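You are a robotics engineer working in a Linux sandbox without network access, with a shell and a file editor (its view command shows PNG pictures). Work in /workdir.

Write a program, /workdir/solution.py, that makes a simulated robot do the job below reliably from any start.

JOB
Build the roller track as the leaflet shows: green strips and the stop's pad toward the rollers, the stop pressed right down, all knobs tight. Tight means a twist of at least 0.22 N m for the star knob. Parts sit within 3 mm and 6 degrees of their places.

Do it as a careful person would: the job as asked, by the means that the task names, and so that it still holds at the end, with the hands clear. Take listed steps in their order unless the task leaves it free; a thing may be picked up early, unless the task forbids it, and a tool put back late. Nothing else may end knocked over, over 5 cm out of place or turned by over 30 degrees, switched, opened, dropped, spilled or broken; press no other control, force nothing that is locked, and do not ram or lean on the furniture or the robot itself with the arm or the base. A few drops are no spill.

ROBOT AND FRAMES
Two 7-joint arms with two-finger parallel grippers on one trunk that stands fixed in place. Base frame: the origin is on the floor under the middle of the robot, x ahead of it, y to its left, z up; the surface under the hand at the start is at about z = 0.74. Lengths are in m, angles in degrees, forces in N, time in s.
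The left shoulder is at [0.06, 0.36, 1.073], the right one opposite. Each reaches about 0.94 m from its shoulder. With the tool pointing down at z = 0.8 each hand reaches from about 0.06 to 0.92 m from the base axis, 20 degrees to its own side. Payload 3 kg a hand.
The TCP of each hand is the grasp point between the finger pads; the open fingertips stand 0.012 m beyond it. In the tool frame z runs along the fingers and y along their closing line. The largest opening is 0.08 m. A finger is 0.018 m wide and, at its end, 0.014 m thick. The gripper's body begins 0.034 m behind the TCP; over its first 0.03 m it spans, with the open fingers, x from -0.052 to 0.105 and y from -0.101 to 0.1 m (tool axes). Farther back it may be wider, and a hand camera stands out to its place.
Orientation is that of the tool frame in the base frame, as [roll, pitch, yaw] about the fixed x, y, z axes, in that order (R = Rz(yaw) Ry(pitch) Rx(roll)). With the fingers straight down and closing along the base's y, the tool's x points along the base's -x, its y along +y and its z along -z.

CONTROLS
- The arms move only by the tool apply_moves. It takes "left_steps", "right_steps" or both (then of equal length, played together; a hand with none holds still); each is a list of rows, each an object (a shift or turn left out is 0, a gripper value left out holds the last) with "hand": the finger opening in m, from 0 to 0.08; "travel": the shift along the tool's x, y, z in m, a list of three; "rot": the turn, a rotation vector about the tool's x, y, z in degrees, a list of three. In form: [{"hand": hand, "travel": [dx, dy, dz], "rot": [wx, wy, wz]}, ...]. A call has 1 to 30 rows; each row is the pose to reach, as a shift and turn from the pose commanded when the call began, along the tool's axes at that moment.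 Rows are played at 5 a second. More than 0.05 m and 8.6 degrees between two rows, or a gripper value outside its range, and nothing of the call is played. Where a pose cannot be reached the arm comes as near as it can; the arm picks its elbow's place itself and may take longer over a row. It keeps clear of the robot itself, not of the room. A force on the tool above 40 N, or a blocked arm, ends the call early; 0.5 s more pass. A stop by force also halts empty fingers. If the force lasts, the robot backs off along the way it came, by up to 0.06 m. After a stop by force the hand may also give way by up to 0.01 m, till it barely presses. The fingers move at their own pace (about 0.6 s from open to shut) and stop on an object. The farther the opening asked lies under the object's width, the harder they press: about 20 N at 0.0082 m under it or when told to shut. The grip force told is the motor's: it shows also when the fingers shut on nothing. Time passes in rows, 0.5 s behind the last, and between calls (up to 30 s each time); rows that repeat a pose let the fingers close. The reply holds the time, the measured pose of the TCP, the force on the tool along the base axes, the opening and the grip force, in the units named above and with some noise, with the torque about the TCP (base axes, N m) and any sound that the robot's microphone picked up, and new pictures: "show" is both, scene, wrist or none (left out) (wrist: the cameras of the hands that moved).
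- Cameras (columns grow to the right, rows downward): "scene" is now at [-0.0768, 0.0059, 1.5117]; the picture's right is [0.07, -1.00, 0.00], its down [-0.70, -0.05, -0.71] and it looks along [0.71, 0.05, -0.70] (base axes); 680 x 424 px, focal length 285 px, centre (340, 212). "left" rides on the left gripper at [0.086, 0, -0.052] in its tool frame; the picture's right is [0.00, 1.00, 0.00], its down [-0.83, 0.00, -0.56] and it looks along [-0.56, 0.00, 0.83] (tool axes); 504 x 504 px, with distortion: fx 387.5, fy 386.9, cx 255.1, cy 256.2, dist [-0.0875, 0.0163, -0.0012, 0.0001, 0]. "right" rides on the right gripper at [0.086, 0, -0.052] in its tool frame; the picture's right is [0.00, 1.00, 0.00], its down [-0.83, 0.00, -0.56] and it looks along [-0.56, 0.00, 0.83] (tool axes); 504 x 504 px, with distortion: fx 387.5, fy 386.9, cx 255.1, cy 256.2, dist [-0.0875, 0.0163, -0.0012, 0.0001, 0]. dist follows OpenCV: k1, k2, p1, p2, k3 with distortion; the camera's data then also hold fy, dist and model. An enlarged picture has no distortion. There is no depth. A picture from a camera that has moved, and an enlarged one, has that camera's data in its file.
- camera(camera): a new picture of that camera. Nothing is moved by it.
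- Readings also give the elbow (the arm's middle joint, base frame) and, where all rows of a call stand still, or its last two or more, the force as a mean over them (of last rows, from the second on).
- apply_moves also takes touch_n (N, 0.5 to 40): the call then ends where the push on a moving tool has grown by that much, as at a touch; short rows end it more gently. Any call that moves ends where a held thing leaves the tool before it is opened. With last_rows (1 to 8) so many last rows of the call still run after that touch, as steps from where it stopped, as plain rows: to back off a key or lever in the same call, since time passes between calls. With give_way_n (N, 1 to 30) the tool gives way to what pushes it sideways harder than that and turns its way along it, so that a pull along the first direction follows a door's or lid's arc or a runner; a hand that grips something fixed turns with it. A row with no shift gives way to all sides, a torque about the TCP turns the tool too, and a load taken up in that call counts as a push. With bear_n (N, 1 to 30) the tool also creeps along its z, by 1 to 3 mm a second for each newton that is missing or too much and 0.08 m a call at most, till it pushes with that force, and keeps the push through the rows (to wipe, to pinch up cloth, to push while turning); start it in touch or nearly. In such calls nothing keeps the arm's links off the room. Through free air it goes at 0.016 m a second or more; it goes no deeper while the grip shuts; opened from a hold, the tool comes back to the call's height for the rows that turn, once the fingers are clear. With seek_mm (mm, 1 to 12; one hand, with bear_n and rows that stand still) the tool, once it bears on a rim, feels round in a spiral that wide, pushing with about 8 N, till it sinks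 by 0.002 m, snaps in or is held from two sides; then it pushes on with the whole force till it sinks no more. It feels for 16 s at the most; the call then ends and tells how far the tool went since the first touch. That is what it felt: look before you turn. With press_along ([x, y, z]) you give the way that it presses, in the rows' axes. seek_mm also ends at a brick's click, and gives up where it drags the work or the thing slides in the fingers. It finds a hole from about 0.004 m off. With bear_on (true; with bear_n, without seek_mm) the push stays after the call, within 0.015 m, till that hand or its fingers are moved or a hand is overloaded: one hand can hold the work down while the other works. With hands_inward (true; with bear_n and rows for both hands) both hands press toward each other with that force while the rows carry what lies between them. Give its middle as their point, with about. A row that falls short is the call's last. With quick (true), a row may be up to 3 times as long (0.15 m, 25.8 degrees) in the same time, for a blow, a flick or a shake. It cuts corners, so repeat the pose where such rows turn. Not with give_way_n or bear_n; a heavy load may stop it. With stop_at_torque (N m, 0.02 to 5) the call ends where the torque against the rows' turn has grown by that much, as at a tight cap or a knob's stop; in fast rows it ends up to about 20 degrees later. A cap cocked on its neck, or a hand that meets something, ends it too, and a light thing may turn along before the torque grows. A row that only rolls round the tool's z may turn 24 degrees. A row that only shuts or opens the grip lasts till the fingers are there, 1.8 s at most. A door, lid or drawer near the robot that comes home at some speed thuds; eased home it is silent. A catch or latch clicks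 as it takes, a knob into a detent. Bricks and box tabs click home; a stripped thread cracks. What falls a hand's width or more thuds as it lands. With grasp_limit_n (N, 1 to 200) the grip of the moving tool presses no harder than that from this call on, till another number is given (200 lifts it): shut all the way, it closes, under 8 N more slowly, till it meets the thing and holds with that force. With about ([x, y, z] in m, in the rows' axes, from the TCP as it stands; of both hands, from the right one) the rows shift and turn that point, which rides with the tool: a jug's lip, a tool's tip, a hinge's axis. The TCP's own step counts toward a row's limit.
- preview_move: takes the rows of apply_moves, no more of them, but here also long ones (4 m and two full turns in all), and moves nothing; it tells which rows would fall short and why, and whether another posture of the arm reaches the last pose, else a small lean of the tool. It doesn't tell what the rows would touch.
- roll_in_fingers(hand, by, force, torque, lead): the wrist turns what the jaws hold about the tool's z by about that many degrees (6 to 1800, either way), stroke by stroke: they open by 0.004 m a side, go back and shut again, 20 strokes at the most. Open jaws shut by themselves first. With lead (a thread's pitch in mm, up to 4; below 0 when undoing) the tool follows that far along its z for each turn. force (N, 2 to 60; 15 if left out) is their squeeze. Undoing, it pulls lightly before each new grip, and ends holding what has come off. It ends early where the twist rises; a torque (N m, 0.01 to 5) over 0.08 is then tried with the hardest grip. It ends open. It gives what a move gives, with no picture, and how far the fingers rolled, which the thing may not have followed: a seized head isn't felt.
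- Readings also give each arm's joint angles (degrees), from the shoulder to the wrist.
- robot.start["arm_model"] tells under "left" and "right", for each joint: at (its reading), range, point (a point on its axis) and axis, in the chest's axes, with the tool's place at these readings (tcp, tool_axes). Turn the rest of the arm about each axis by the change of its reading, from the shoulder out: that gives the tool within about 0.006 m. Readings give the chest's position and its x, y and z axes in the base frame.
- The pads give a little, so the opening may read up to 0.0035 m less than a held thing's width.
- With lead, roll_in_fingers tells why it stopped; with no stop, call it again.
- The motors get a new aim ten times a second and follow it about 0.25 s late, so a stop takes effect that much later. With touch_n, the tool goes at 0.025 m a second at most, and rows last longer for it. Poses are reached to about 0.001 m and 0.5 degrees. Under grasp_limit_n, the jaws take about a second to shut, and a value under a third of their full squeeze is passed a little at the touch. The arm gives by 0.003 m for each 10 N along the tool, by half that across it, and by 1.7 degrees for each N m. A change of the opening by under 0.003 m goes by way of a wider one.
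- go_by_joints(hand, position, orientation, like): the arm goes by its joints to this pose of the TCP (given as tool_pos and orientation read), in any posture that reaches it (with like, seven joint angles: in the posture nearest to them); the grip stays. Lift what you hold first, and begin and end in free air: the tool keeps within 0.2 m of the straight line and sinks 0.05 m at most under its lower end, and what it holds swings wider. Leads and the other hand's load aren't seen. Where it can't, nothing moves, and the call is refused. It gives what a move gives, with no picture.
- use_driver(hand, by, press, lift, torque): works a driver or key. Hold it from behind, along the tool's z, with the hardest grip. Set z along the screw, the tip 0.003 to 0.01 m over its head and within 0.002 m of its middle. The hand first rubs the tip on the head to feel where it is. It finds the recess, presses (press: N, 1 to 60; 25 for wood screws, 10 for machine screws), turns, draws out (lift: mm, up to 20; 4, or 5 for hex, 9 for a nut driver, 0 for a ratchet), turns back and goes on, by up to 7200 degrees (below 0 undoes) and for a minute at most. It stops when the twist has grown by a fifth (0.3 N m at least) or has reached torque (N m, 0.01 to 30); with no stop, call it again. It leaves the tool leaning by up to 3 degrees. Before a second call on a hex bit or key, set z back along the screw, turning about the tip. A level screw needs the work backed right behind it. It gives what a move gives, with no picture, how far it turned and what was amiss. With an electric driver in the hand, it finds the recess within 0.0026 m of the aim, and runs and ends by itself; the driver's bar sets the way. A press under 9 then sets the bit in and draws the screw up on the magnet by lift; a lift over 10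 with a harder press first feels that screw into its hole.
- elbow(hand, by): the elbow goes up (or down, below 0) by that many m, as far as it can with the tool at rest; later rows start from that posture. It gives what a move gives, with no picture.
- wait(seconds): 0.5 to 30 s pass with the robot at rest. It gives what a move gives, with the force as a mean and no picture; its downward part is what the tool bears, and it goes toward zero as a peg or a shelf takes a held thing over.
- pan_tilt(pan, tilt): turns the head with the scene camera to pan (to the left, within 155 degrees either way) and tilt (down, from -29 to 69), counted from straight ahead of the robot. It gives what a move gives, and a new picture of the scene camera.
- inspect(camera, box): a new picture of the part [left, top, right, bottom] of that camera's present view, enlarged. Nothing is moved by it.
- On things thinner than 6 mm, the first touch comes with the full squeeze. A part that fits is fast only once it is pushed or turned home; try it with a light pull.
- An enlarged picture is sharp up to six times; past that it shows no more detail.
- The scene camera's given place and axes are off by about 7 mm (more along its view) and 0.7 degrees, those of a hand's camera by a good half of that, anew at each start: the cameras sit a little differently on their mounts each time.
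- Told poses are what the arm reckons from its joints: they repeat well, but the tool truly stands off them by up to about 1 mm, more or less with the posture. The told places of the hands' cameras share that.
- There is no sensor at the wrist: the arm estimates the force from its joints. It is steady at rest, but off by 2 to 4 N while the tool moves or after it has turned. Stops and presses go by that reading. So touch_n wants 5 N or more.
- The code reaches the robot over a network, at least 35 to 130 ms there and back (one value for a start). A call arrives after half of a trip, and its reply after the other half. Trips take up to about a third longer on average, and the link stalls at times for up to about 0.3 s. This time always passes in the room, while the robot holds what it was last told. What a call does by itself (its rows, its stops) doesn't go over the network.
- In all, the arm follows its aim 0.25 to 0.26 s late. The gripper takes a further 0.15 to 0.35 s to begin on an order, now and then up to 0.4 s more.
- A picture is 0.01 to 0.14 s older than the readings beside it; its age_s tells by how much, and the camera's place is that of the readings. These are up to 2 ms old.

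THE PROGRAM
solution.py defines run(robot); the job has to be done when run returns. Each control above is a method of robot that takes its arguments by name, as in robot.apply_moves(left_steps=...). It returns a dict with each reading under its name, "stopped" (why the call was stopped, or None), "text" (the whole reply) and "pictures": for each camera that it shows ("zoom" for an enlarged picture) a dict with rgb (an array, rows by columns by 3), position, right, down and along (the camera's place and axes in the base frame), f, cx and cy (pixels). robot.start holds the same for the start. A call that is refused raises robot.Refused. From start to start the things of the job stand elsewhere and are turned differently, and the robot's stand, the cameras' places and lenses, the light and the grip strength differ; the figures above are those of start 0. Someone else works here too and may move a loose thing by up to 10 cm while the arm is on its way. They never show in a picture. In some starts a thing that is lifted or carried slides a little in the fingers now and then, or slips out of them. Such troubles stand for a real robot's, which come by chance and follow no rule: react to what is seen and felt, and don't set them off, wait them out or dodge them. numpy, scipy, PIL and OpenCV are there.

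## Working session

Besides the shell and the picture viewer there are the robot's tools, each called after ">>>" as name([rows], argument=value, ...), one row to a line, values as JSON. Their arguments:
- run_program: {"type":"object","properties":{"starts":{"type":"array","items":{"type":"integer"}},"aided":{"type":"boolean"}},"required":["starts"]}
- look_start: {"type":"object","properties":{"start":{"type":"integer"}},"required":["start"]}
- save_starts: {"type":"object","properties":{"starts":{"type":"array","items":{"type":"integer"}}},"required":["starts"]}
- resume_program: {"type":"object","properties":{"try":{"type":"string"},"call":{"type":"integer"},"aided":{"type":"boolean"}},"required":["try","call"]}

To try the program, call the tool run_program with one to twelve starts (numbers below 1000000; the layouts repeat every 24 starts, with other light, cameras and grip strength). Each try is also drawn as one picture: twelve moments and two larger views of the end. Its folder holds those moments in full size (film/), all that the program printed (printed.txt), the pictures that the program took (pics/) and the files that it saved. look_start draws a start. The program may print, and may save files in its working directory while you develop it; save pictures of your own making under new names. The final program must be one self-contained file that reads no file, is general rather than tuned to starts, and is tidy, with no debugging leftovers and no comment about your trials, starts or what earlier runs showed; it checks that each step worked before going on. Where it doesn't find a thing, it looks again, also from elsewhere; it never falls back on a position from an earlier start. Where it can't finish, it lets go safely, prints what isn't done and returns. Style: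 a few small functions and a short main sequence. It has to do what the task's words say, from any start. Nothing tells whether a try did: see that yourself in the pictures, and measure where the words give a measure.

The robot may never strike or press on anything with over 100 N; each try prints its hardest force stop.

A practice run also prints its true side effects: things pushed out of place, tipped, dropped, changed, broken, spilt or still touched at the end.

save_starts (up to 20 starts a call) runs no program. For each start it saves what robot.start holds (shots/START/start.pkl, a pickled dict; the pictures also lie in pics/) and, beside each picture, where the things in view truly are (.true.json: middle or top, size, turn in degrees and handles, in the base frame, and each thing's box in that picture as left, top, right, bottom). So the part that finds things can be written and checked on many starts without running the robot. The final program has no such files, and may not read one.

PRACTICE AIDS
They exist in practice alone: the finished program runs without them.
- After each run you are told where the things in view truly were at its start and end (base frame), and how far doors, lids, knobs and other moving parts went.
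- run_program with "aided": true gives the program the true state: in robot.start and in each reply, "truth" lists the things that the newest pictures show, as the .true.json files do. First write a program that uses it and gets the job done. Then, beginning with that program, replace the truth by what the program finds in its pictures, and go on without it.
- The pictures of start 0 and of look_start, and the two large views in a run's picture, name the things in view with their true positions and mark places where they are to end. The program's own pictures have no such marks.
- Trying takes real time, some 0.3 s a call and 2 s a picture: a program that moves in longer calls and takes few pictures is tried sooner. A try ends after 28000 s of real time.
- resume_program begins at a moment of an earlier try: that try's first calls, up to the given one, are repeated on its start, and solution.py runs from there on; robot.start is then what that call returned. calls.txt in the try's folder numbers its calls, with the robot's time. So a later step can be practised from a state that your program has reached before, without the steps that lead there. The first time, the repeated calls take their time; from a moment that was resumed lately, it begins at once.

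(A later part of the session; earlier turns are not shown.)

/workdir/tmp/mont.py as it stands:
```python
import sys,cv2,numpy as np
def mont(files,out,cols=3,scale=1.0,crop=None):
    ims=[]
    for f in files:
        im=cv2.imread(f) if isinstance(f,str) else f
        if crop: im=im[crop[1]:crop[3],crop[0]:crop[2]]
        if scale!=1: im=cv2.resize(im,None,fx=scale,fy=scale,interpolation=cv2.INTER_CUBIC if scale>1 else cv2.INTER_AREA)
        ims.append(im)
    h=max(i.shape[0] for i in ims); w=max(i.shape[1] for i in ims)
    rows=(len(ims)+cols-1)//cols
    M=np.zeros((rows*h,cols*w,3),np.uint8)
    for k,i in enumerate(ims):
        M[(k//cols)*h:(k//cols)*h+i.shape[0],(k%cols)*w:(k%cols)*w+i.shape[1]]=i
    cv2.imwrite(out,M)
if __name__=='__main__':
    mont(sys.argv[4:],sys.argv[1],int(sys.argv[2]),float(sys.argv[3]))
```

>>> run_program(starts=[1,2,3,5,7,9,12,13,16,19,21,22], aided=true)

```text
start 1: the program ran to its end; ended at 30 s after 20 calls; force stops 0; side effects: none; picture: runs/021_start1/film.png
truly, at the start (base frame, m): steel roller middle [0.779, 0.354, 0.76], turned -95.0 degrees; steel roller middle [0.769, 0.239, 0.76], turned -95.0 degrees; steel roller middle [0.836, -0.239, 0.76], turned -98.0 degrees; steel roller middle [0.828, -0.297, 0.76], turned -98.0 degrees; brake roller middle [0.774, 0.296, 0.76], turned -95.0 degrees; steel roller middle [0.821, -0.354, 0.76], turned -98.0 degrees; guide rail middle [0.624, 0.258, 0.75], turned -84.0 degrees; guide rail middle [0.63, -0.207, 0.75], turned -98.0 degrees; star knob middle [0.586, -0.445, 0.751], turned -94.0 degrees; star knob middle [0.702, -0.359, 0.751], turned -100.0 degrees; star knob middle [0.697, -0.45, 0.751], turned -97.0 degrees; star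 knob middle [0.904, -0.47, 0.751], turned -72.0 degrees; end stop middle [0.817, 0.468, 0.766], turned -121.0 degrees; roller cradle middle [0.774, 0.296, 0.749], turned -95.0 degrees
truly, at the end (base frame, m): steel roller middle [0.779, 0.354, 0.76], turned -95.0 degrees; steel roller middle [0.769, 0.239, 0.76], turned -95.0 degrees; steel roller middle [0.836, -0.239, 0.76], turned -98.0 degrees; steel roller middle [0.828, -0.297, 0.76], turned -98.0 degrees; brake roller middle [0.774, 0.296, 0.76], turned -95.0 degrees; steel roller middle [0.821, -0.354, 0.76], turned -98.0 degrees; guide rail middle [0.624, 0.258, 0.75], turned -84.0 degrees; guide rail middle [0.63, -0.207, 0.75], turned -98.0 degrees; star knob middle [0.586, -0.445, 0.751], turned -94.0 degrees; star knob middle [0.702, -0.359, 0.751], turned -100.0 degrees; star knob middle [0.697, -0.45, 0.751], turned -97.0 degrees; star knob middle [0.904, -0.47, 0.751], turned -72.0 degrees; end stop middle [0.817, 0.468, 0.766], turned -121.0 degrees; roller cradle middle [0.828, -0.297, 0.749], turned -98.0 degrees; roller cradle middle [0.774, 0.296, 0.749], turned -95.0 degrees
^^^^^^^^^^^^^^^^^^^^^^^^^^^^^^^^^^^^^^^^^^^^^^^^^^^^^
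                                      orientation=Rotation.from_matrix(goal[:3, :3]).as_euler("xyz", degrees=True).tolist()))
                                      ^^^^^^^^^^^^^^^^^^^^^^^^^^^^^^^^^^^^^^^^^^^^^^^^^^^^^^^^^^^^^^^^^^^^^^^^^^^^^^^^^^^^^^
  File "solution.py", line 416, in f
    return a(**kw)
           ~~~~~~~~~~~~^^
Refused: it found no way there; nothing moved

start 2: the program ran to its end; ended at 27 s after 20 calls; force stops 0; side effects: none; picture: runs/021_start2/film.png
truly, at the start (base frame, m): steel roller middle [0.728, 0.368, 0.76], turned -95.0 degrees; steel roller middle [0.718, 0.253, 0.76], turned -95.0 degrees; steel roller middle [0.723, -0.257, 0.76], turned -96.0 degrees; steel roller middle [0.716, -0.315, 0.76], turned -96.0 degrees; brake roller middle [0.723, 0.31, 0.76], turned -95.0 degrees; steel roller middle [0.71, -0.372, 0.76], turned -96.0 degrees; guide rail middle [0.574, 0.295, 0.75], turned -92.0 degrees; guide rail middle [0.552, -0.247, 0.75], turned -85.0 degrees; star knob middle [0.68, -0.506, 0.751], turned -100.0 degrees; star knob middle [0.716, -0.44, 0.751], turned -103.0 degrees; star knob middle [0.847, -0.33, 0.751], turned -60.0 degrees; star knob middle [0.91, -0.398, 0.751], turned -118.0 degrees; end stop middle [0.854, 0.484, 0.766], turned -105.0 degrees; roller cradle middle [0.723, 0.31, 0.749], turned -95.0 degrees; roller cradle middle [0.716, -0.315, 0.749], turned -96.0 degrees
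truly, at the end (base frame, m): steel roller middle [0.728, 0.368, 0.76], turned -95.0 degrees; steel roller middle [0.718, 0.253, 0.76], turned -95.0 degrees; steel roller middle [0.723, -0.257, 0.76], turned -96.0 degrees; steel roller middle [0.716, -0.315, 0.76], turned -96.0 degrees; brake roller middle [0.723, 0.31, 0.76], turned -95.0 degrees; steel roller middle [0.71, -0.372, 0.76], turned -96.0 degrees; guide rail middle [0.574, 0.295, 0.75], turned -92.0 degrees; guide rail middle [0.552, -0.247, 0.75], turned -85.0 degrees; star knob middle [0.68, -0.506, 0.751], turned -100.0 degrees; star knob middle [0.716, -0.44, 0.751], turned -103.0 degrees; star knob middle [0.847, -0.33, 0.751], turned -60.0 degrees; star knob middle [0.91, -0.398, 0.751], turned -118.0 degrees; end stop middle [0.854, 0.484, 0.766], turned -105.0 degrees; roller cradle middle [0.716, -0.315, 0.749], turned -96.0 degrees; roller cradle middle [0.723, 0.31, 0.749], turned -95.0 degrees
^^^^^^^^^^^^^^^^^^^^^^^^^^^^^^^^^^^^^^^^^^^^^^^^^^^^^
                                      orientation=Rotation.from_matrix(goal[:3, :3]).as_euler("xyz", degrees=True).tolist()))
                                      ^^^^^^^^^^^^^^^^^^^^^^^^^^^^^^^^^^^^^^^^^^^^^^^^^^^^^^^^^^^^^^^^^^^^^^^^^^^^^^^^^^^^^^
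  File "solution.py", line 416, in f
    return a(**kw)
           ~~~~~~~~~~~~^^
Refused: it found no way there; nothing moved

start 3: the program ran to its end; ended at 29 s after 20 calls; force stops 0; side effects: none; picture: runs/021_start3/film.png
truly, at the start (base frame, m): steel roller middle [0.845, 0.357, 0.76], turned -116.0 degrees; steel roller middle [0.794, 0.252, 0.76], turned -116.0 degrees; steel roller middle [0.712, -0.253, 0.76], turned -90.0 degrees; steel roller middle [0.713, -0.311, 0.76], turned -90.0 degrees; brake roller middle [0.819, 0.305, 0.76], turned -116.0 degrees; steel roller middle [0.713, -0.369, 0.76], turned -90.0 degrees; guide rail middle [0.588, 0.272, 0.75], turned -101.0 degrees; guide rail middle [0.577, -0.242, 0.75], turned -96.0 degrees; star knob middle [0.624, -0.45, 0.751], turned -106.0 degrees; star knob middle [0.725, -0.5, 0.751], turned -80.0 degrees; star knob middle [0.851, -0.335, 0.751], turned -51.0 degrees; star knob middle [0.853, -0.483, 0.751], turned -106.0 degrees; end stop middle [0.754, 0.457, 0.766], turned -66.0 degrees; roller cradle middle [0.713, -0.311, 0.749], turned -90.0 degrees; roller cradle middle [0.819, 0.305, 0.749], turned -116.0 degrees
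truly, at the end (base frame, m): steel roller middle [0.845, 0.357, 0.76], turned -116.0 degrees; steel roller middle [0.794, 0.252, 0.76], turned -116.0 degrees; steel roller middle [0.712, -0.253, 0.76], turned -90.0 degrees; steel roller middle [0.713, -0.311, 0.76], turned -90.0 degrees; brake roller middle [0.819, 0.305, 0.76], turned -116.0 degrees; steel roller middle [0.713, -0.369, 0.76], turned -90.0 degrees; guide rail middle [0.588, 0.272, 0.75], turned -101.0 degrees; guide rail middle [0.577, -0.242, 0.75], turned -96.0 degrees; star knob middle [0.624, -0.45, 0.751], turned -106.0 degrees; star knob middle [0.725, -0.5, 0.751], turned -80.0 degrees; star knob middle [0.851, -0.335, 0.751], turned -51.0 degrees; star knob middle [0.853, -0.483, 0.751], turned -106.0 degrees; end stop middle [0.754, 0.457, 0.766], turned -66.0 degrees; roller cradle middle [0.713, -0.311, 0.749], turned -90.0 degrees
^^^^^^^^^^^^^^^^^^^^^^^^^^^^^^^^^^^^^^^^^^^^^^^^^^^^^
                                      orientation=Rotation.from_matrix(goal[:3, :3]).as_euler("xyz", degrees=True).tolist()))
                                      ^^^^^^^^^^^^^^^^^^^^^^^^^^^^^^^^^^^^^^^^^^^^^^^^^^^^^^^^^^^^^^^^^^^^^^^^^^^^^^^^^^^^^^
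  File "solution.py", line 416, in f
    return a(**kw)
           ~~~~~~~~~~~~^^
Refused: it found no way there; nothing moved

start 5: the program ran to its end; ended at 28 s after 20 calls; force stops 0; side effects: none; picture: runs/021_start5/film.png
truly, at the start (base frame, m): steel roller middle [0.755, 0.371, 0.76], turned -83.0 degrees; steel roller middle [0.77, 0.256, 0.76], turned -83.0 degrees; steel roller middle [0.767, -0.247, 0.76], turned -98.0 degrees; steel roller middle [0.759, -0.305, 0.76], turned -98.0 degrees; brake roller middle [0.762, 0.314, 0.76], turned -83.0 degrees; steel roller middle [0.75, -0.362, 0.76], turned -98.0 degrees; guide rail middle [0.573, 0.246, 0.75], turned -94.0 degrees; guide rail middle [0.586, -0.297, 0.75], turned -79.0 degrees; star knob middle [0.737, -0.516, 0.751], turned -82.0 degrees; star knob middle [0.714, -0.438, 0.751], turned -92.0 degrees; star knob middle [0.793, -0.451, 0.751], turned -78.0 degrees; star knob middle [0.878, -0.442, 0.751], turned -64.0 degrees; end stop middle [0.749, 0.455, 0.766], turned -98.0 degrees; roller cradle middle [0.759, -0.305, 0.749], turned -98.0 degrees; roller cradle middle [0.762, 0.314, 0.749], turned -83.0 degrees
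truly, at the end (base frame, m): steel roller middle [0.755, 0.371, 0.76], turned -83.0 degrees; steel roller middle [0.77, 0.256, 0.76], turned -83.0 degrees; steel roller middle [0.767, -0.247, 0.76], turned -98.0 degrees; steel roller middle [0.759, -0.305, 0.76], turned -98.0 degrees; brake roller middle [0.762, 0.314, 0.76], turned -83.0 degrees; steel roller middle [0.75, -0.362, 0.76], turned -98.0 degrees; guide rail middle [0.573, 0.246, 0.75], turned -94.0 degrees; guide rail middle [0.586, -0.297, 0.75], turned -79.0 degrees; star knob middle [0.737, -0.516, 0.751], turned -82.0 degrees; star knob middle [0.714, -0.438, 0.751], turned -92.0 degrees; star knob middle [0.793, -0.451, 0.751], turned -78.0 degrees; star knob middle [0.878, -0.442, 0.751], turned -64.0 degrees; end stop middle [0.749, 0.455, 0.766], turned -98.0 degrees; roller cradle middle [0.759, -0.305, 0.749], turned -98.0 degrees; roller cradle middle [0.762, 0.314, 0.749], turned -83.0 degrees
^^^^^^^^^^^^^^^^^^^^^^^^^^^^^^^^^^^^^^^^^^^^^^^^^^^^^
                                      orientation=Rotation.from_matrix(goal[:3, :3]).as_euler("xyz", degrees=True).tolist()))
                                      ^^^^^^^^^^^^^^^^^^^^^^^^^^^^^^^^^^^^^^^^^^^^^^^^^^^^^^^^^^^^^^^^^^^^^^^^^^^^^^^^^^^^^^
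  File "solution.py", line 416, in f
    return a(**kw)
           ~~~~~~~~~~~~^^
Refused: it found no way there; nothing moved

start 7: the program ran to its end; ended at 29 s after 20 calls; force stops 0; side effects: none; picture: runs/021_start7/film.png
truly, at the start (base frame, m): steel roller middle [0.826, 0.338, 0.76], turned -92.0 degrees; steel roller middle [0.823, 0.222, 0.76], turned -92.0 degrees; steel roller middle [0.819, -0.257, 0.76], turned -74.0 degrees; steel roller middle [0.836, -0.313, 0.76], turned -74.0 degrees; brake roller middle [0.825, 0.28, 0.76], turned -92.0 degrees; steel roller middle [0.852, -0.369, 0.76], turned -74.0 degrees; guide rail middle [0.598, 0.239, 0.75], turned -105.0 degrees; guide rail middle [0.592, -0.342, 0.75], turned -98.0 degrees; star knob middle [0.669, -0.423, 0.751], turned -91.0 degrees; star knob middle [0.829, -0.507, 0.751], turned -114.0 degrees; star knob middle [0.788, -0.449, 0.751], turned -96.0 degrees; star knob middle [0.727, -0.465, 0.751], turned -113.0 degrees; end stop middle [0.721, 0.465, 0.766], turned -129.0 degrees; roller cradle middle [0.825, 0.28, 0.749], turned -92.0 degrees; roller cradle middle [0.836, -0.313, 0.749], turned -74.0 degrees
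truly, at the end (base frame, m): steel roller middle [0.826, 0.338, 0.76], turned -92.0 degrees; steel roller middle [0.823, 0.222, 0.76], turned -92.0 degrees; steel roller middle [0.819, -0.257, 0.76], turned -74.0 degrees; steel roller middle [0.836, -0.313, 0.76], turned -74.0 degrees; brake roller middle [0.825, 0.28, 0.76], turned -92.0 degrees; steel roller middle [0.852, -0.369, 0.76], turned -74.0 degrees; guide rail middle [0.598, 0.239, 0.75], turned -105.0 degrees; guide rail middle [0.592, -0.342, 0.75], turned -98.0 degrees; star knob middle [0.669, -0.423, 0.751], turned -91.0 degrees; star knob middle [0.829, -0.507, 0.751], turned -114.0 degrees; star knob middle [0.788, -0.449, 0.751], turned -96.0 degrees; star knob middle [0.727, -0.465, 0.751], turned -113.0 degrees; end stop middle [0.721, 0.465, 0.766], turned -129.0 degrees; roller cradle middle [0.836, -0.313, 0.749], turned -74.0 degrees
^^^^^^^^^^^^^^^^^^^^^^^^^^^^^^^^^^^^^^^^^^^^^^^^^^^^^
                                      orientation=Rotation.from_matrix(goal[:3, :3]).as_euler("xyz", degrees=True).tolist()))
                                      ^^^^^^^^^^^^^^^^^^^^^^^^^^^^^^^^^^^^^^^^^^^^^^^^^^^^^^^^^^^^^^^^^^^^^^^^^^^^^^^^^^^^^^
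  File "solution.py", line 416, in f
    return a(**kw)
           ~~~~~~~~~~~~^^
Refused: it found no way there; nothing moved

start 9: the program ran to its end; ended at 31 s after 20 calls; force stops 0; side effects: none; picture: runs/021_start9/film.png
truly, at the start (base frame, m): steel roller middle [0.8, 0.353, 0.76], turned -104.0 degrees; steel roller middle [0.772, 0.241, 0.76], turned -104.0 degrees; steel roller middle [0.721, -0.242, 0.76], turned -92.0 degrees; steel roller middle [0.719, -0.3, 0.76], turned -92.0 degrees; brake roller middle [0.786, 0.297, 0.76], turned -104.0 degrees; steel roller middle [0.717, -0.358, 0.76], turned -92.0 degrees; guide rail middle [0.63, 0.306, 0.75], turned -90.0 degrees; guide rail middle [0.576, -0.251, 0.75], turned -95.0 degrees; star knob middle [0.638, -0.446, 0.751], turned -64.0 degrees; star knob middle [0.842, -0.35, 0.751], turned -72.0 degrees; star knob middle [0.778, -0.474, 0.751], turned -71.0 degrees; star knob middle [0.886, -0.451, 0.751], turned -96.0 degrees; end stop middle [0.754, 0.464, 0.766], turned -86.0 degrees; roller cradle middle [0.719, -0.3, 0.749], turned -92.0 degrees; roller cradle middle [0.786, 0.297, 0.749], turned -104.0 degrees
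truly, at the end (base frame, m): steel roller middle [0.8, 0.353, 0.76], turned -104.0 degrees; steel roller middle [0.772, 0.241, 0.76], turned -104.0 degrees; steel roller middle [0.721, -0.242, 0.76], turned -92.0 degrees; steel roller middle [0.719, -0.3, 0.76], turned -92.0 degrees; brake roller middle [0.786, 0.297, 0.76], turned -104.0 degrees; steel roller middle [0.717, -0.358, 0.76], turned -92.0 degrees; guide rail middle [0.63, 0.306, 0.75], turned -90.0 degrees; guide rail middle [0.576, -0.251, 0.75], turned -95.0 degrees; star knob middle [0.638, -0.446, 0.751], turned -64.0 degrees; star knob middle [0.842, -0.35, 0.751], turned -72.0 degrees; star knob middle [0.778, -0.474, 0.751], turned -71.0 degrees; star knob middle [0.886, -0.451, 0.751], turned -96.0 degrees; end stop middle [0.754, 0.464, 0.766], turned -86.0 degrees; roller cradle middle [0.719, -0.3, 0.749], turned -92.0 degrees; roller cradle middle [0.786, 0.297, 0.749], turned -104.0 degrees
^^^^^^^^^^^^^^^^^^^^^^^^^^^^^^^^^^^^^^^^^^^^^^^^^^^^^
                                      orientation=Rotation.from_matrix(goal[:3, :3]).as_euler("xyz", degrees=True).tolist()))
                                      ^^^^^^^^^^^^^^^^^^^^^^^^^^^^^^^^^^^^^^^^^^^^^^^^^^^^^^^^^^^^^^^^^^^^^^^^^^^^^^^^^^^^^^
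  File "solution.py", line 416, in f
    return a(**kw)
           ~~~~~~~~~~~~^^
Refused: it found no way there; nothing moved

start 12: the program ran to its end; ended at 28 s after 20 calls; force stops 0; side effects: none; picture: runs/021_start12/film.png
truly, at the start (base frame, m): steel roller middle [0.727, 0.357, 0.76], turned -64.0 degrees; steel roller middle [0.777, 0.252, 0.76], turned -64.0 degrees; steel roller middle [0.736, -0.241, 0.76], turned -90.0 degrees; steel roller middle [0.736, -0.299, 0.76], turned -90.0 degrees; brake roller middle [0.752, 0.305, 0.76], turned -64.0 degrees; steel roller middle [0.736, -0.357, 0.76], turned -90.0 degrees; guide rail middle [0.583, 0.222, 0.75], turned -84.0 degrees; guide rail middle [0.579, -0.21, 0.75], turned -100.0 degrees; star knob middle [0.612, -0.427, 0.751], turned -117.0 degrees; star knob middle [0.707, -0.458, 0.751], turned -110.0 degrees; star knob middle [0.794, -0.427, 0.751], turned -94.0 degrees; star knob middle [0.941, -0.35, 0.751], turned -54.0 degrees; end stop middle [0.626, 0.451, 0.766], turned -73.0 degrees; roller cradle middle [0.752, 0.305, 0.749], turned -64.0 degrees; roller cradle middle [0.736, -0.299, 0.749], turned -90.0 degrees
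truly, at the end (base frame, m): steel roller middle [0.727, 0.357, 0.76], turned -64.0 degrees; steel roller middle [0.777, 0.252, 0.76], turned -64.0 degrees; steel roller middle [0.736, -0.241, 0.76], turned -90.0 degrees; steel roller middle [0.736, -0.299, 0.76], turned -90.0 degrees; brake roller middle [0.752, 0.305, 0.76], turned -64.0 degrees; steel roller middle [0.736, -0.357, 0.76], turned -90.0 degrees; guide rail middle [0.583, 0.222, 0.75], turned -84.0 degrees; guide rail middle [0.579, -0.21, 0.75], turned -100.0 degrees; star knob middle [0.612, -0.427, 0.751], turned -117.0 degrees; star knob middle [0.707, -0.458, 0.751], turned -110.0 degrees; star knob middle [0.794, -0.427, 0.751], turned -94.0 degrees; star knob middle [0.941, -0.35, 0.751], turned -54.0 degrees; end stop middle [0.626, 0.451, 0.766], turned -73.0 degrees; roller cradle middle [0.736, -0.299, 0.749], turned -90.0 degrees; roller cradle middle [0.752, 0.305, 0.749], turned -64.0 degrees
^^^^^^^^^^^^^^^^^^^^^^^^^^^^^^^^^^^^^^^^^^^^^^^^^^^^^
                                      orientation=Rotation.from_matrix(goal[:3, :3]).as_euler("xyz", degrees=True).tolist()))
                                      ^^^^^^^^^^^^^^^^^^^^^^^^^^^^^^^^^^^^^^^^^^^^^^^^^^^^^^^^^^^^^^^^^^^^^^^^^^^^^^^^^^^^^^
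  File "solution.py", line 416, in f
    return a(**kw)
           ~~~~~~~~~~~~^^
Refused: it found no way there; nothing moved

start 13: the program ran to its end; ended at 28 s after 20 calls; force stops 0; side effects: none; picture: runs/021_start13/film.png
truly, at the start (base frame, m): steel roller middle [0.83, 0.347, 0.76], turned -98.0 degrees; steel roller middle [0.815, 0.232, 0.76], turned -98.0 degrees; steel roller middle [0.807, -0.245, 0.76], turned -89.0 degrees; steel roller middle [0.808, -0.303, 0.76], turned -89.0 degrees; brake roller middle [0.823, 0.289, 0.76], turned -98.0 degrees; steel roller middle [0.809, -0.361, 0.76], turned -89.0 degrees; guide rail middle [0.665, 0.17, 0.75], turned -95.0 degrees; guide rail middle [0.595, -0.246, 0.75], turned -76.0 degrees; star knob middle [0.64, -0.474, 0.751], turned -78.0 degrees; star knob middle [0.695, -0.332, 0.751], turned -79.0 degrees; star knob middle [0.7, -0.453, 0.751], turned -87.0 degrees; star knob middle [0.878, -0.458, 0.751], turned -94.0 degrees; end stop middle [0.64, 0.385, 0.766], turned -120.0 degrees; roller cradle middle [0.808, -0.303, 0.749], turned -89.0 degrees; roller cradle middle [0.823, 0.289, 0.749], turned -98.0 degrees
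truly, at the end (base frame, m): steel roller middle [0.83, 0.347, 0.76], turned -98.0 degrees; steel roller middle [0.815, 0.232, 0.76], turned -98.0 degrees; steel roller middle [0.807, -0.245, 0.76], turned -89.0 degrees; steel roller middle [0.808, -0.303, 0.76], turned -89.0 degrees; brake roller middle [0.823, 0.289, 0.76], turned -98.0 degrees; steel roller middle [0.809, -0.361, 0.76], turned -89.0 degrees; guide rail middle [0.665, 0.17, 0.75], turned -95.0 degrees; guide rail middle [0.595, -0.246, 0.75], turned -76.0 degrees; star knob middle [0.64, -0.474, 0.751], turned -78.0 degrees; star knob middle [0.695, -0.332, 0.751], turned -79.0 degrees; star knob middle [0.7, -0.453, 0.751], turned -87.0 degrees; star knob middle [0.878, -0.458, 0.751], turned -94.0 degrees; end stop middle [0.64, 0.385, 0.766], turned -120.0 degrees; roller cradle middle [0.808, -0.303, 0.749], turned -89.0 degrees
^^^^^^^^^^^^^^^^^^^^^^^^^^^^^^^^^^^^^^^^^^^^^^^^^^^^^
                                      orientation=Rotation.from_matrix(goal[:3, :3]).as_euler("xyz", degrees=True).tolist()))
                                      ^^^^^^^^^^^^^^^^^^^^^^^^^^^^^^^^^^^^^^^^^^^^^^^^^^^^^^^^^^^^^^^^^^^^^^^^^^^^^^^^^^^^^^
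  File "solution.py", line 416, in f
    return a(**kw)
           ~~~~~~~~~~~~^^
Refused: it found no way there; nothing moved

start 16: the program ran to its end; ended at 31 s after 20 calls; force stops 0; side effects: none; picture: runs/021_start16/film.png
truly, at the start (base frame, m): steel roller middle [0.753, 0.361, 0.76], turned -72.0 degrees; steel roller middle [0.788, 0.25, 0.76], turned -72.0 degrees; steel roller middle [0.82, -0.259, 0.76], turned -88.0 degrees; steel roller middle [0.822, -0.317, 0.76], turned -88.0 degrees; brake roller middle [0.77, 0.306, 0.76], turned -72.0 degrees; steel roller middle [0.824, -0.375, 0.76], turned -88.0 degrees; guide rail middle [0.576, 0.266, 0.75], turned -86.0 degrees; guide rail middle [0.644, -0.235, 0.75], turned -64.0 degrees; star knob middle [0.668, -0.423, 0.751], turned -75.0 degrees; star knob middle [0.78, -0.507, 0.751], turned -96.0 degrees; star knob middle [0.781, -0.445, 0.751], turned -69.0 degrees; star knob middle [0.892, -0.491, 0.751], turned -56.0 degrees; end stop middle [0.772, 0.452, 0.766], turned -79.0 degrees; roller cradle middle [0.822, -0.317, 0.749], turned -88.0 degrees
truly, at the end (base frame, m): steel roller middle [0.753, 0.361, 0.76], turned -72.0 degrees; steel roller middle [0.788, 0.25, 0.76], turned -72.0 degrees; steel roller middle [0.82, -0.259, 0.76], turned -88.0 degrees; steel roller middle [0.822, -0.317, 0.76], turned -88.0 degrees; brake roller middle [0.77, 0.306, 0.76], turned -72.0 degrees; steel roller middle [0.824, -0.375, 0.76], turned -88.0 degrees; guide rail middle [0.576, 0.266, 0.75], turned -86.0 degrees; guide rail middle [0.644, -0.235, 0.75], turned -64.0 degrees; star knob middle [0.668, -0.423, 0.751], turned -75.0 degrees; star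 knob middle [0.78, -0.507, 0.751], turned -96.0 degrees; star knob middle [0.781, -0.445, 0.751], turned -69.0 degrees; star knob middle [0.892, -0.491, 0.751], turned -56.0 degrees; end stop middle [0.772, 0.452, 0.766], turned -79.0 degrees; roller cradle middle [0.822, -0.317, 0.749], turned -88.0 degrees; roller cradle middle [0.77, 0.306, 0.749], turned -72.0 degrees
^^^^^^^^^^^^^^^^^^^^^^^^^^^^^^^^^^^^^^^^^^^^^^^^^^^^^
                                      orientation=Rotation.from_matrix(goal[:3, :3]).as_euler("xyz", degrees=True).tolist()))
                                      ^^^^^^^^^^^^^^^^^^^^^^^^^^^^^^^^^^^^^^^^^^^^^^^^^^^^^^^^^^^^^^^^^^^^^^^^^^^^^^^^^^^^^^
  File "solution.py", line 416, in f
    return a(**kw)
           ~~~~~~~~~~~~^^
Refused: it found no way there; nothing moved

start 19: the program ran to its end; ended at 31 s after 20 calls; force stops 0; side effects: none; picture: runs/021_start19/film.png
truly, at the start (base frame, m): steel roller middle [0.854, 0.341, 0.76], turned -92.0 degrees; steel roller middle [0.85, 0.225, 0.76], turned -92.0 degrees; steel roller middle [0.751, -0.243, 0.76], turned -88.0 degrees; steel roller middle [0.753, -0.301, 0.76], turned -88.0 degrees; brake roller middle [0.852, 0.283, 0.76], turned -92.0 degrees; steel roller middle [0.755, -0.359, 0.76], turned -88.0 degrees; guide rail middle [0.65, 0.257, 0.75], turned -115.0 degrees; guide rail middle [0.59, -0.201, 0.75], turned -94.0 degrees; star knob middle [0.64, -0.399, 0.751], turned -73.0 degrees; star knob middle [0.819, -0.503, 0.751], turned -90.0 degrees; star knob middle [0.766, -0.442, 0.751], turned -121.0 degrees; star knob middle [0.892, -0.373, 0.751], turned -96.0 degrees; end stop middle [0.775, 0.483, 0.766], turned -115.0 degrees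; roller cradle middle [0.753, -0.301, 0.749], turned -88.0 degrees
truly, at the end (base frame, m): steel roller middle [0.854, 0.341, 0.76], turned -92.0 degrees; steel roller middle [0.85, 0.225, 0.76], turned -92.0 degrees; steel roller middle [0.751, -0.243, 0.76], turned -88.0 degrees; steel roller middle [0.753, -0.301, 0.76], turned -88.0 degrees; brake roller middle [0.852, 0.283, 0.76], turned -92.0 degrees; steel roller middle [0.755, -0.359, 0.76], turned -88.0 degrees; guide rail middle [0.65, 0.257, 0.75], turned -115.0 degrees; guide rail middle [0.59, -0.201, 0.75], turned -94.0 degrees; star knob middle [0.64, -0.399, 0.751], turned -73.0 degrees; star knob middle [0.819, -0.503, 0.751], turned -90.0 degrees; star knob middle [0.766, -0.442, 0.751], turned -121.0 degrees; star knob middle [0.892, -0.373, 0.751], turned -96.0 degrees; end stop middle [0.775, 0.483, 0.766], turned -115.0 degrees; roller cradle middle [0.753, -0.301, 0.749], turned -88.0 degrees
^^^^^^^^^^^^^^^^^^^^^^^^^^^^^^^^^^^^^^^^^^^^^^^^^^^^^
                                      orientation=Rotation.from_matrix(goal[:3, :3]).as_euler("xyz", degrees=True).tolist()))
                                      ^^^^^^^^^^^^^^^^^^^^^^^^^^^^^^^^^^^^^^^^^^^^^^^^^^^^^^^^^^^^^^^^^^^^^^^^^^^^^^^^^^^^^^
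  File "solution.py", line 416, in f
    return a(**kw)
           ~~~~~~~~~~~~^^
Refused: it found no way there; nothing moved

start 21: the program ran to its end; ended at 28 s after 20 calls; force stops 0; side effects: none; picture: runs/021_start21/film.png
truly, at the start (base frame, m): steel roller middle [0.826, 0.362, 0.76], turned -85.0 degrees; steel roller middle [0.836, 0.246, 0.76], turned -85.0 degrees; steel roller middle [0.761, -0.268, 0.76], turned -94.0 degrees; steel roller middle [0.757, -0.326, 0.76], turned -94.0 degrees; brake roller middle [0.831, 0.304, 0.76], turned -85.0 degrees; steel roller middle [0.752, -0.384, 0.76], turned -94.0 degrees; guide rail middle [0.598, 0.162, 0.75], turned -85.0 degrees; guide rail middle [0.608, -0.324, 0.75], turned -91.0 degrees; star knob middle [0.542, -0.401, 0.751], turned -86.0 degrees; star knob middle [0.71, -0.481, 0.751], turned -113.0 degrees; star knob middle [0.782, -0.46, 0.751], turned -67.0 degrees; star knob middle [0.897, -0.337, 0.751], turned -57.0 degrees; end stop middle [0.626, 0.372, 0.766], turned -83.0 degrees
truly, at the end (base frame, m): steel roller middle [0.826, 0.362, 0.76], turned -85.0 degrees; steel roller middle [0.836, 0.246, 0.76], turned -85.0 degrees; steel roller middle [0.761, -0.268, 0.76], turned -94.0 degrees; steel roller middle [0.757, -0.326, 0.76], turned -94.0 degrees; brake roller middle [0.831, 0.304, 0.76], turned -85.0 degrees; steel roller middle [0.752, -0.384, 0.76], turned -94.0 degrees; guide rail middle [0.598, 0.162, 0.75], turned -85.0 degrees; guide rail middle [0.608, -0.324, 0.75], turned -91.0 degrees; star knob middle [0.542, -0.401, 0.751], turned -86.0 degrees; star knob middle [0.71, -0.481, 0.751], turned -113.0 degrees; star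 knob middle [0.782, -0.46, 0.751], turned -67.0 degrees; star knob middle [0.897, -0.337, 0.751], turned -57.0 degrees; end stop middle [0.626, 0.372, 0.766], turned -83.0 degrees; roller cradle middle [0.757, -0.326, 0.749], turned -94.0 degrees
^^^^^^^^^^^^^^^^^^^^^^^^^^^^^^^^^^^^^^^^^^^^^^^^^^^^^
                                      orientation=Rotation.from_matrix(goal[:3, :3]).as_euler("xyz", degrees=True).tolist()))
                                      ^^^^^^^^^^^^^^^^^^^^^^^^^^^^^^^^^^^^^^^^^^^^^^^^^^^^^^^^^^^^^^^^^^^^^^^^^^^^^^^^^^^^^^
  File "solution.py", line 416, in f
    return a(**kw)
           ~~~~~~~~~~~~^^
Refused: it found no way there; nothing moved

start 22: the program ran to its end; ended at 28 s after 20 calls; force stops 0; side effects: none; picture: runs/021_start22/film.png
truly, at the start (base frame, m): steel roller middle [0.765, 0.347, 0.76], turned -103.0 degrees; steel roller middle [0.74, 0.233, 0.76], turned -103.0 degrees; steel roller middle [0.713, -0.239, 0.76], turned -88.0 degrees; steel roller middle [0.716, -0.297, 0.76], turned -88.0 degrees; brake roller middle [0.752, 0.29, 0.76], turned -103.0 degrees; steel roller middle [0.718, -0.354, 0.76], turned -88.0 degrees; guide rail middle [0.595, 0.322, 0.75], turned -76.0 degrees; guide rail middle [0.593, -0.272, 0.75], turned -94.0 degrees; star knob middle [0.752, -0.518, 0.751], turned -60.0 degrees; star knob middle [0.856, -0.343, 0.751], turned -70.0 degrees; star knob middle [0.914, -0.323, 0.751], turned -71.0 degrees; star knob middle [0.809, -0.427, 0.751], turned -75.0 degrees; end stop middle [0.784, 0.456, 0.766], turned -58.0 degrees; roller cradle middle [0.716, -0.297, 0.749], turned -88.0 degrees; roller cradle middle [0.752, 0.29, 0.749], turned -103.0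 degrees
truly, at the end (base frame, m): steel roller middle [0.765, 0.347, 0.76], turned -103.0 degrees; steel roller middle [0.74, 0.233, 0.76], turned -103.0 degrees; steel roller middle [0.713, -0.239, 0.76], turned -88.0 degrees; steel roller middle [0.716, -0.297, 0.76], turned -88.0 degrees; brake roller middle [0.752, 0.29, 0.76], turned -103.0 degrees; steel roller middle [0.718, -0.354, 0.76], turned -88.0 degrees; guide rail middle [0.595, 0.322, 0.75], turned -76.0 degrees; guide rail middle [0.593, -0.272, 0.75], turned -94.0 degrees; star knob middle [0.752, -0.518, 0.751], turned -60.0 degrees; star knob middle [0.856, -0.343, 0.751], turned -70.0 degrees; star knob middle [0.914, -0.323, 0.751], turned -71.0 degrees; star knob middle [0.809, -0.427, 0.751], turned -75.0 degrees; end stop middle [0.784, 0.456, 0.766], turned -58.0 degrees; roller cradle middle [0.716, -0.297, 0.749], turned -88.0 degrees; roller cradle middle [0.752, 0.29, 0.749], turned -103.0 degrees
^^^^^^^^^^^^^^^^^^^^^^^^^^^^^^^^^^^^^^^^^^^^^^^^^^^^^
                                      orientation=Rotation.from_matrix(goal[:3, :3]).as_euler("xyz", degrees=True).tolist()))
                                      ^^^^^^^^^^^^^^^^^^^^^^^^^^^^^^^^^^^^^^^^^^^^^^^^^^^^^^^^^^^^^^^^^^^^^^^^^^^^^^^^^^^^^^
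  File "solution.py", line 416, in f
    return a(**kw)
           ~~~~~~~~~~~~^^
Refused: it found no way there; nothing moved
```

```bash
cd /workdir; grep -hE "CAL|Error|Trouble" runs/021*/log.txt | sed -E 's/ +/ /g' | cut -c1-150; ls runs/021_start1 runs/021_start1/pics
```

```text
CAL right [827.5 11.9 739.1] [-0.15 0.04 0.04] [3.5 2.8 1.4] [ 0.2 -0.31 -0.24] 0.6419285073304619
CAL right [827.3 12. 738.4] [ 0.02 0.12 -0.08] [ 0.1 -2.9 -2. ] [-0.36 0.11 -0.02] 0.7372850338993446
CAL right [826.2 11.8 739.9] [ 0.13 0.18 -0.11] [-0.7 -4.1 -1.1] [-0.28 -0.32 -0.19] 0.6630563899719472
CAL right [826.7 11.4 738.9] [-0.03 0.03 -0.19] [ 3. -1.3 -0.5] [-0.18 0.1 0.06] 0.7205064208178737
CAL right [827.4 13.2 739.4] [ 0.16 0.1 -0.04] [-3.1 3.3 -6. ] [0.36 0.02 0.29] 0.7140915827502536
CAL right [827. 11.4 738. ] [-0.13 0.09 0.2 ] [ 3.3 -0.2 -4.2] [-0.11 -0.22 -0.08] 0.7226084188607538
CAL right [826.4 11.6 740. ] [ 0.13 0.16 -0.44] [-0.4 1.5 3.3] [-0.23 -0.14 -0.28] 0.6906148809952286
CAL right [827.2 11.1 739.9] [ 0.09 -0.03 -0.31] [-7. -3.6 2.8] [-0.16 0.27 0.06] 0.7239802885023182
CAL right [826.7 12.2 740. ] [ 0.22 0.12 -0.48] [-1. -2.9 13.2] [-0.14 0.22 0.17] 0.7539793846495169
CAL right [827.3 11.7 739. ] [-0. 0.16 -0.01] [1.6 2.3 2.7] [-0.14 0.03 0.25] 0.7118592046815209
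CAL right [827.1 12.1 739.2] [-0.01 0.08 -0.2 ] [3.1 0.9 3.9] [-0.08 0.08 0.16] 0.7128828189027965
CAL right [826.7 11.4 738.9] [0.06 0.11 0.08] [-1.4 0.5 -6.8] [-0.25 0.22 0.28] 0.7325990996322654
runs/021_start1:
calls.txt
film
film.png
log.txt
pics
printed.txt
solution.py

runs/021_start1/pics:
000_left.json
000_left.png
000_right.json
000_right.png
000_scene.json
000_scene.png
006_right.json
006_right.png
008_right.json
008_right.png
011_right.json
011_right.png
013_right.json
013_right.png
019_right.json
019_right.png
023_right.json
023_right.png
```

```bash
cd /workdir && python3 tmp/mont.py tmp/a.png 4 0.8 runs/021_start{1,2,16,22}/pics/019_right.png runs/021_start{1,2,16,22}/pics/023_right.png
```

```text
[ WARN:0@0.044] global loadsave.cpp:275 findDecoder imread_('runs/021_start16/pics/019_right.png'): can't open/read file: check file path/integrity
Traceback (most recent call last):
  File "/workdir/tmp/mont.py", line 16, in <module>
    mont(sys.argv[4:],sys.argv[1],int(sys.argv[2]),float(sys.argv[3]))
    ~~~~^^^^^^^^^^^^^^^^^^^^^^^^^^^^^^^^^^^^^^^^^^^^^^^^^^^^^^^^^^^^^^
  File "/workdir/tmp/mont.py", line 7, in mont
    if scale!=1: im=cv2.resize(im,None,fx=scale,fy=scale,interpolation=cv2.INTER_CUBIC if scale>1 else cv2.INTER_AREA)
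                    ~~~~~~~~~~^^^^^^^^^^^^^^^^^^^^^^^^^^^^^^^^^^^^^^^^^^^^^^^^^^^^^^^^^^^^^^^^^^^^^^^^^^^^^^^^^^^^^^^^
cv2.error: OpenCV(4.12.0) /io/opencv/modules/imgproc/src/resize.cpp:4208: error: (-215:Assertion failed) !ssize.empty() in function 'resize'
```

View /workdir/tmp/a.png

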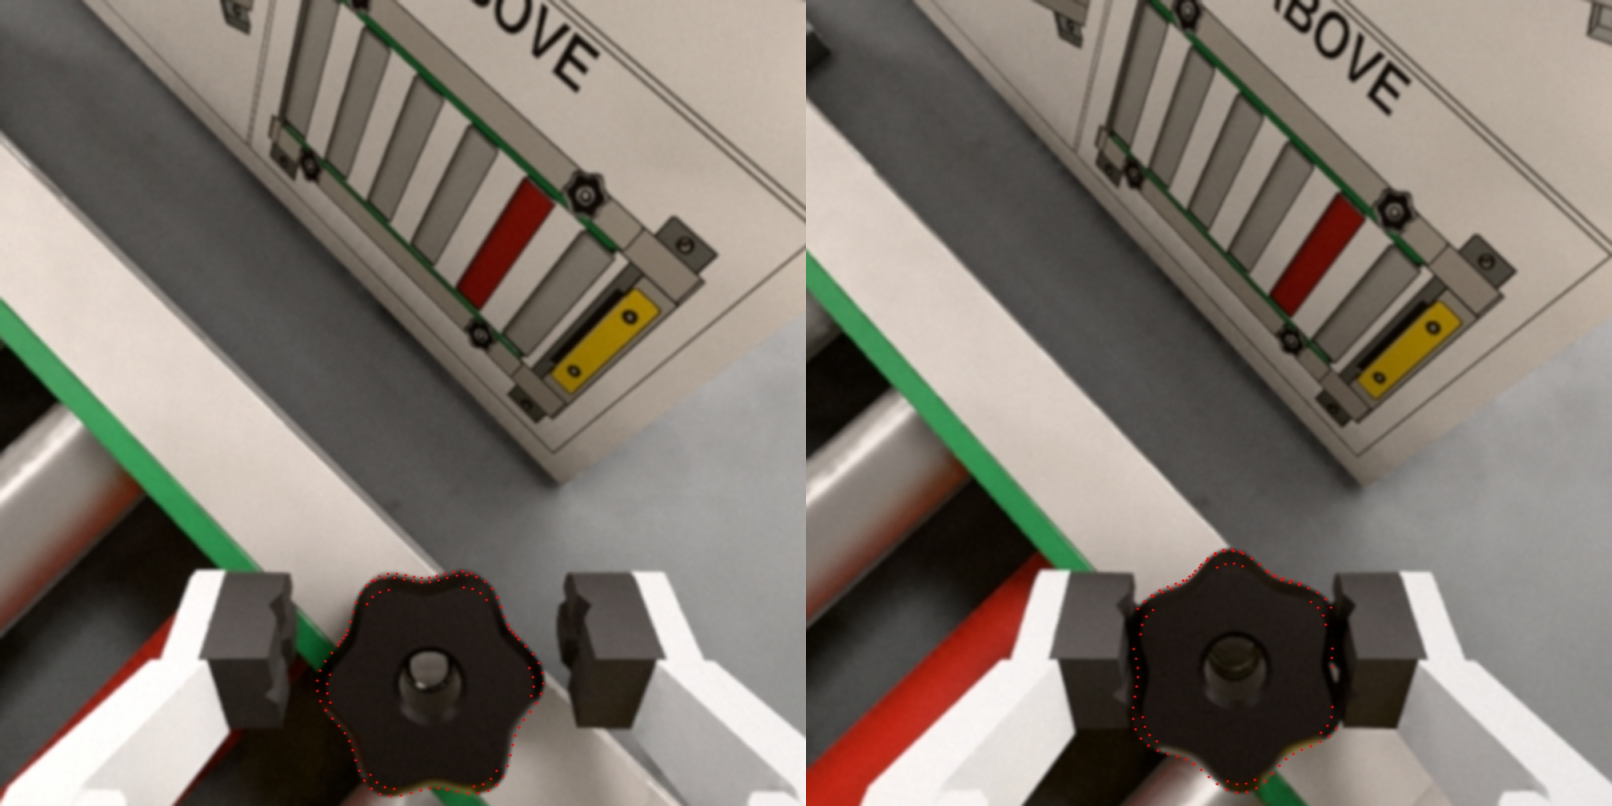

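```bash
cd /workdir && A=""; B=""; for s in 1 2 16 22; do A="$A $(ls runs/021_start$s/pics/*_right.png | tail -2 | head -1)"; B="$B $(ls runs/021_start$s/pics/*_right.png | tail -1)"; done; python3 tmp/mont.py tmp/a.png 4 0.8 $A $B
```

```text
(no output)
```

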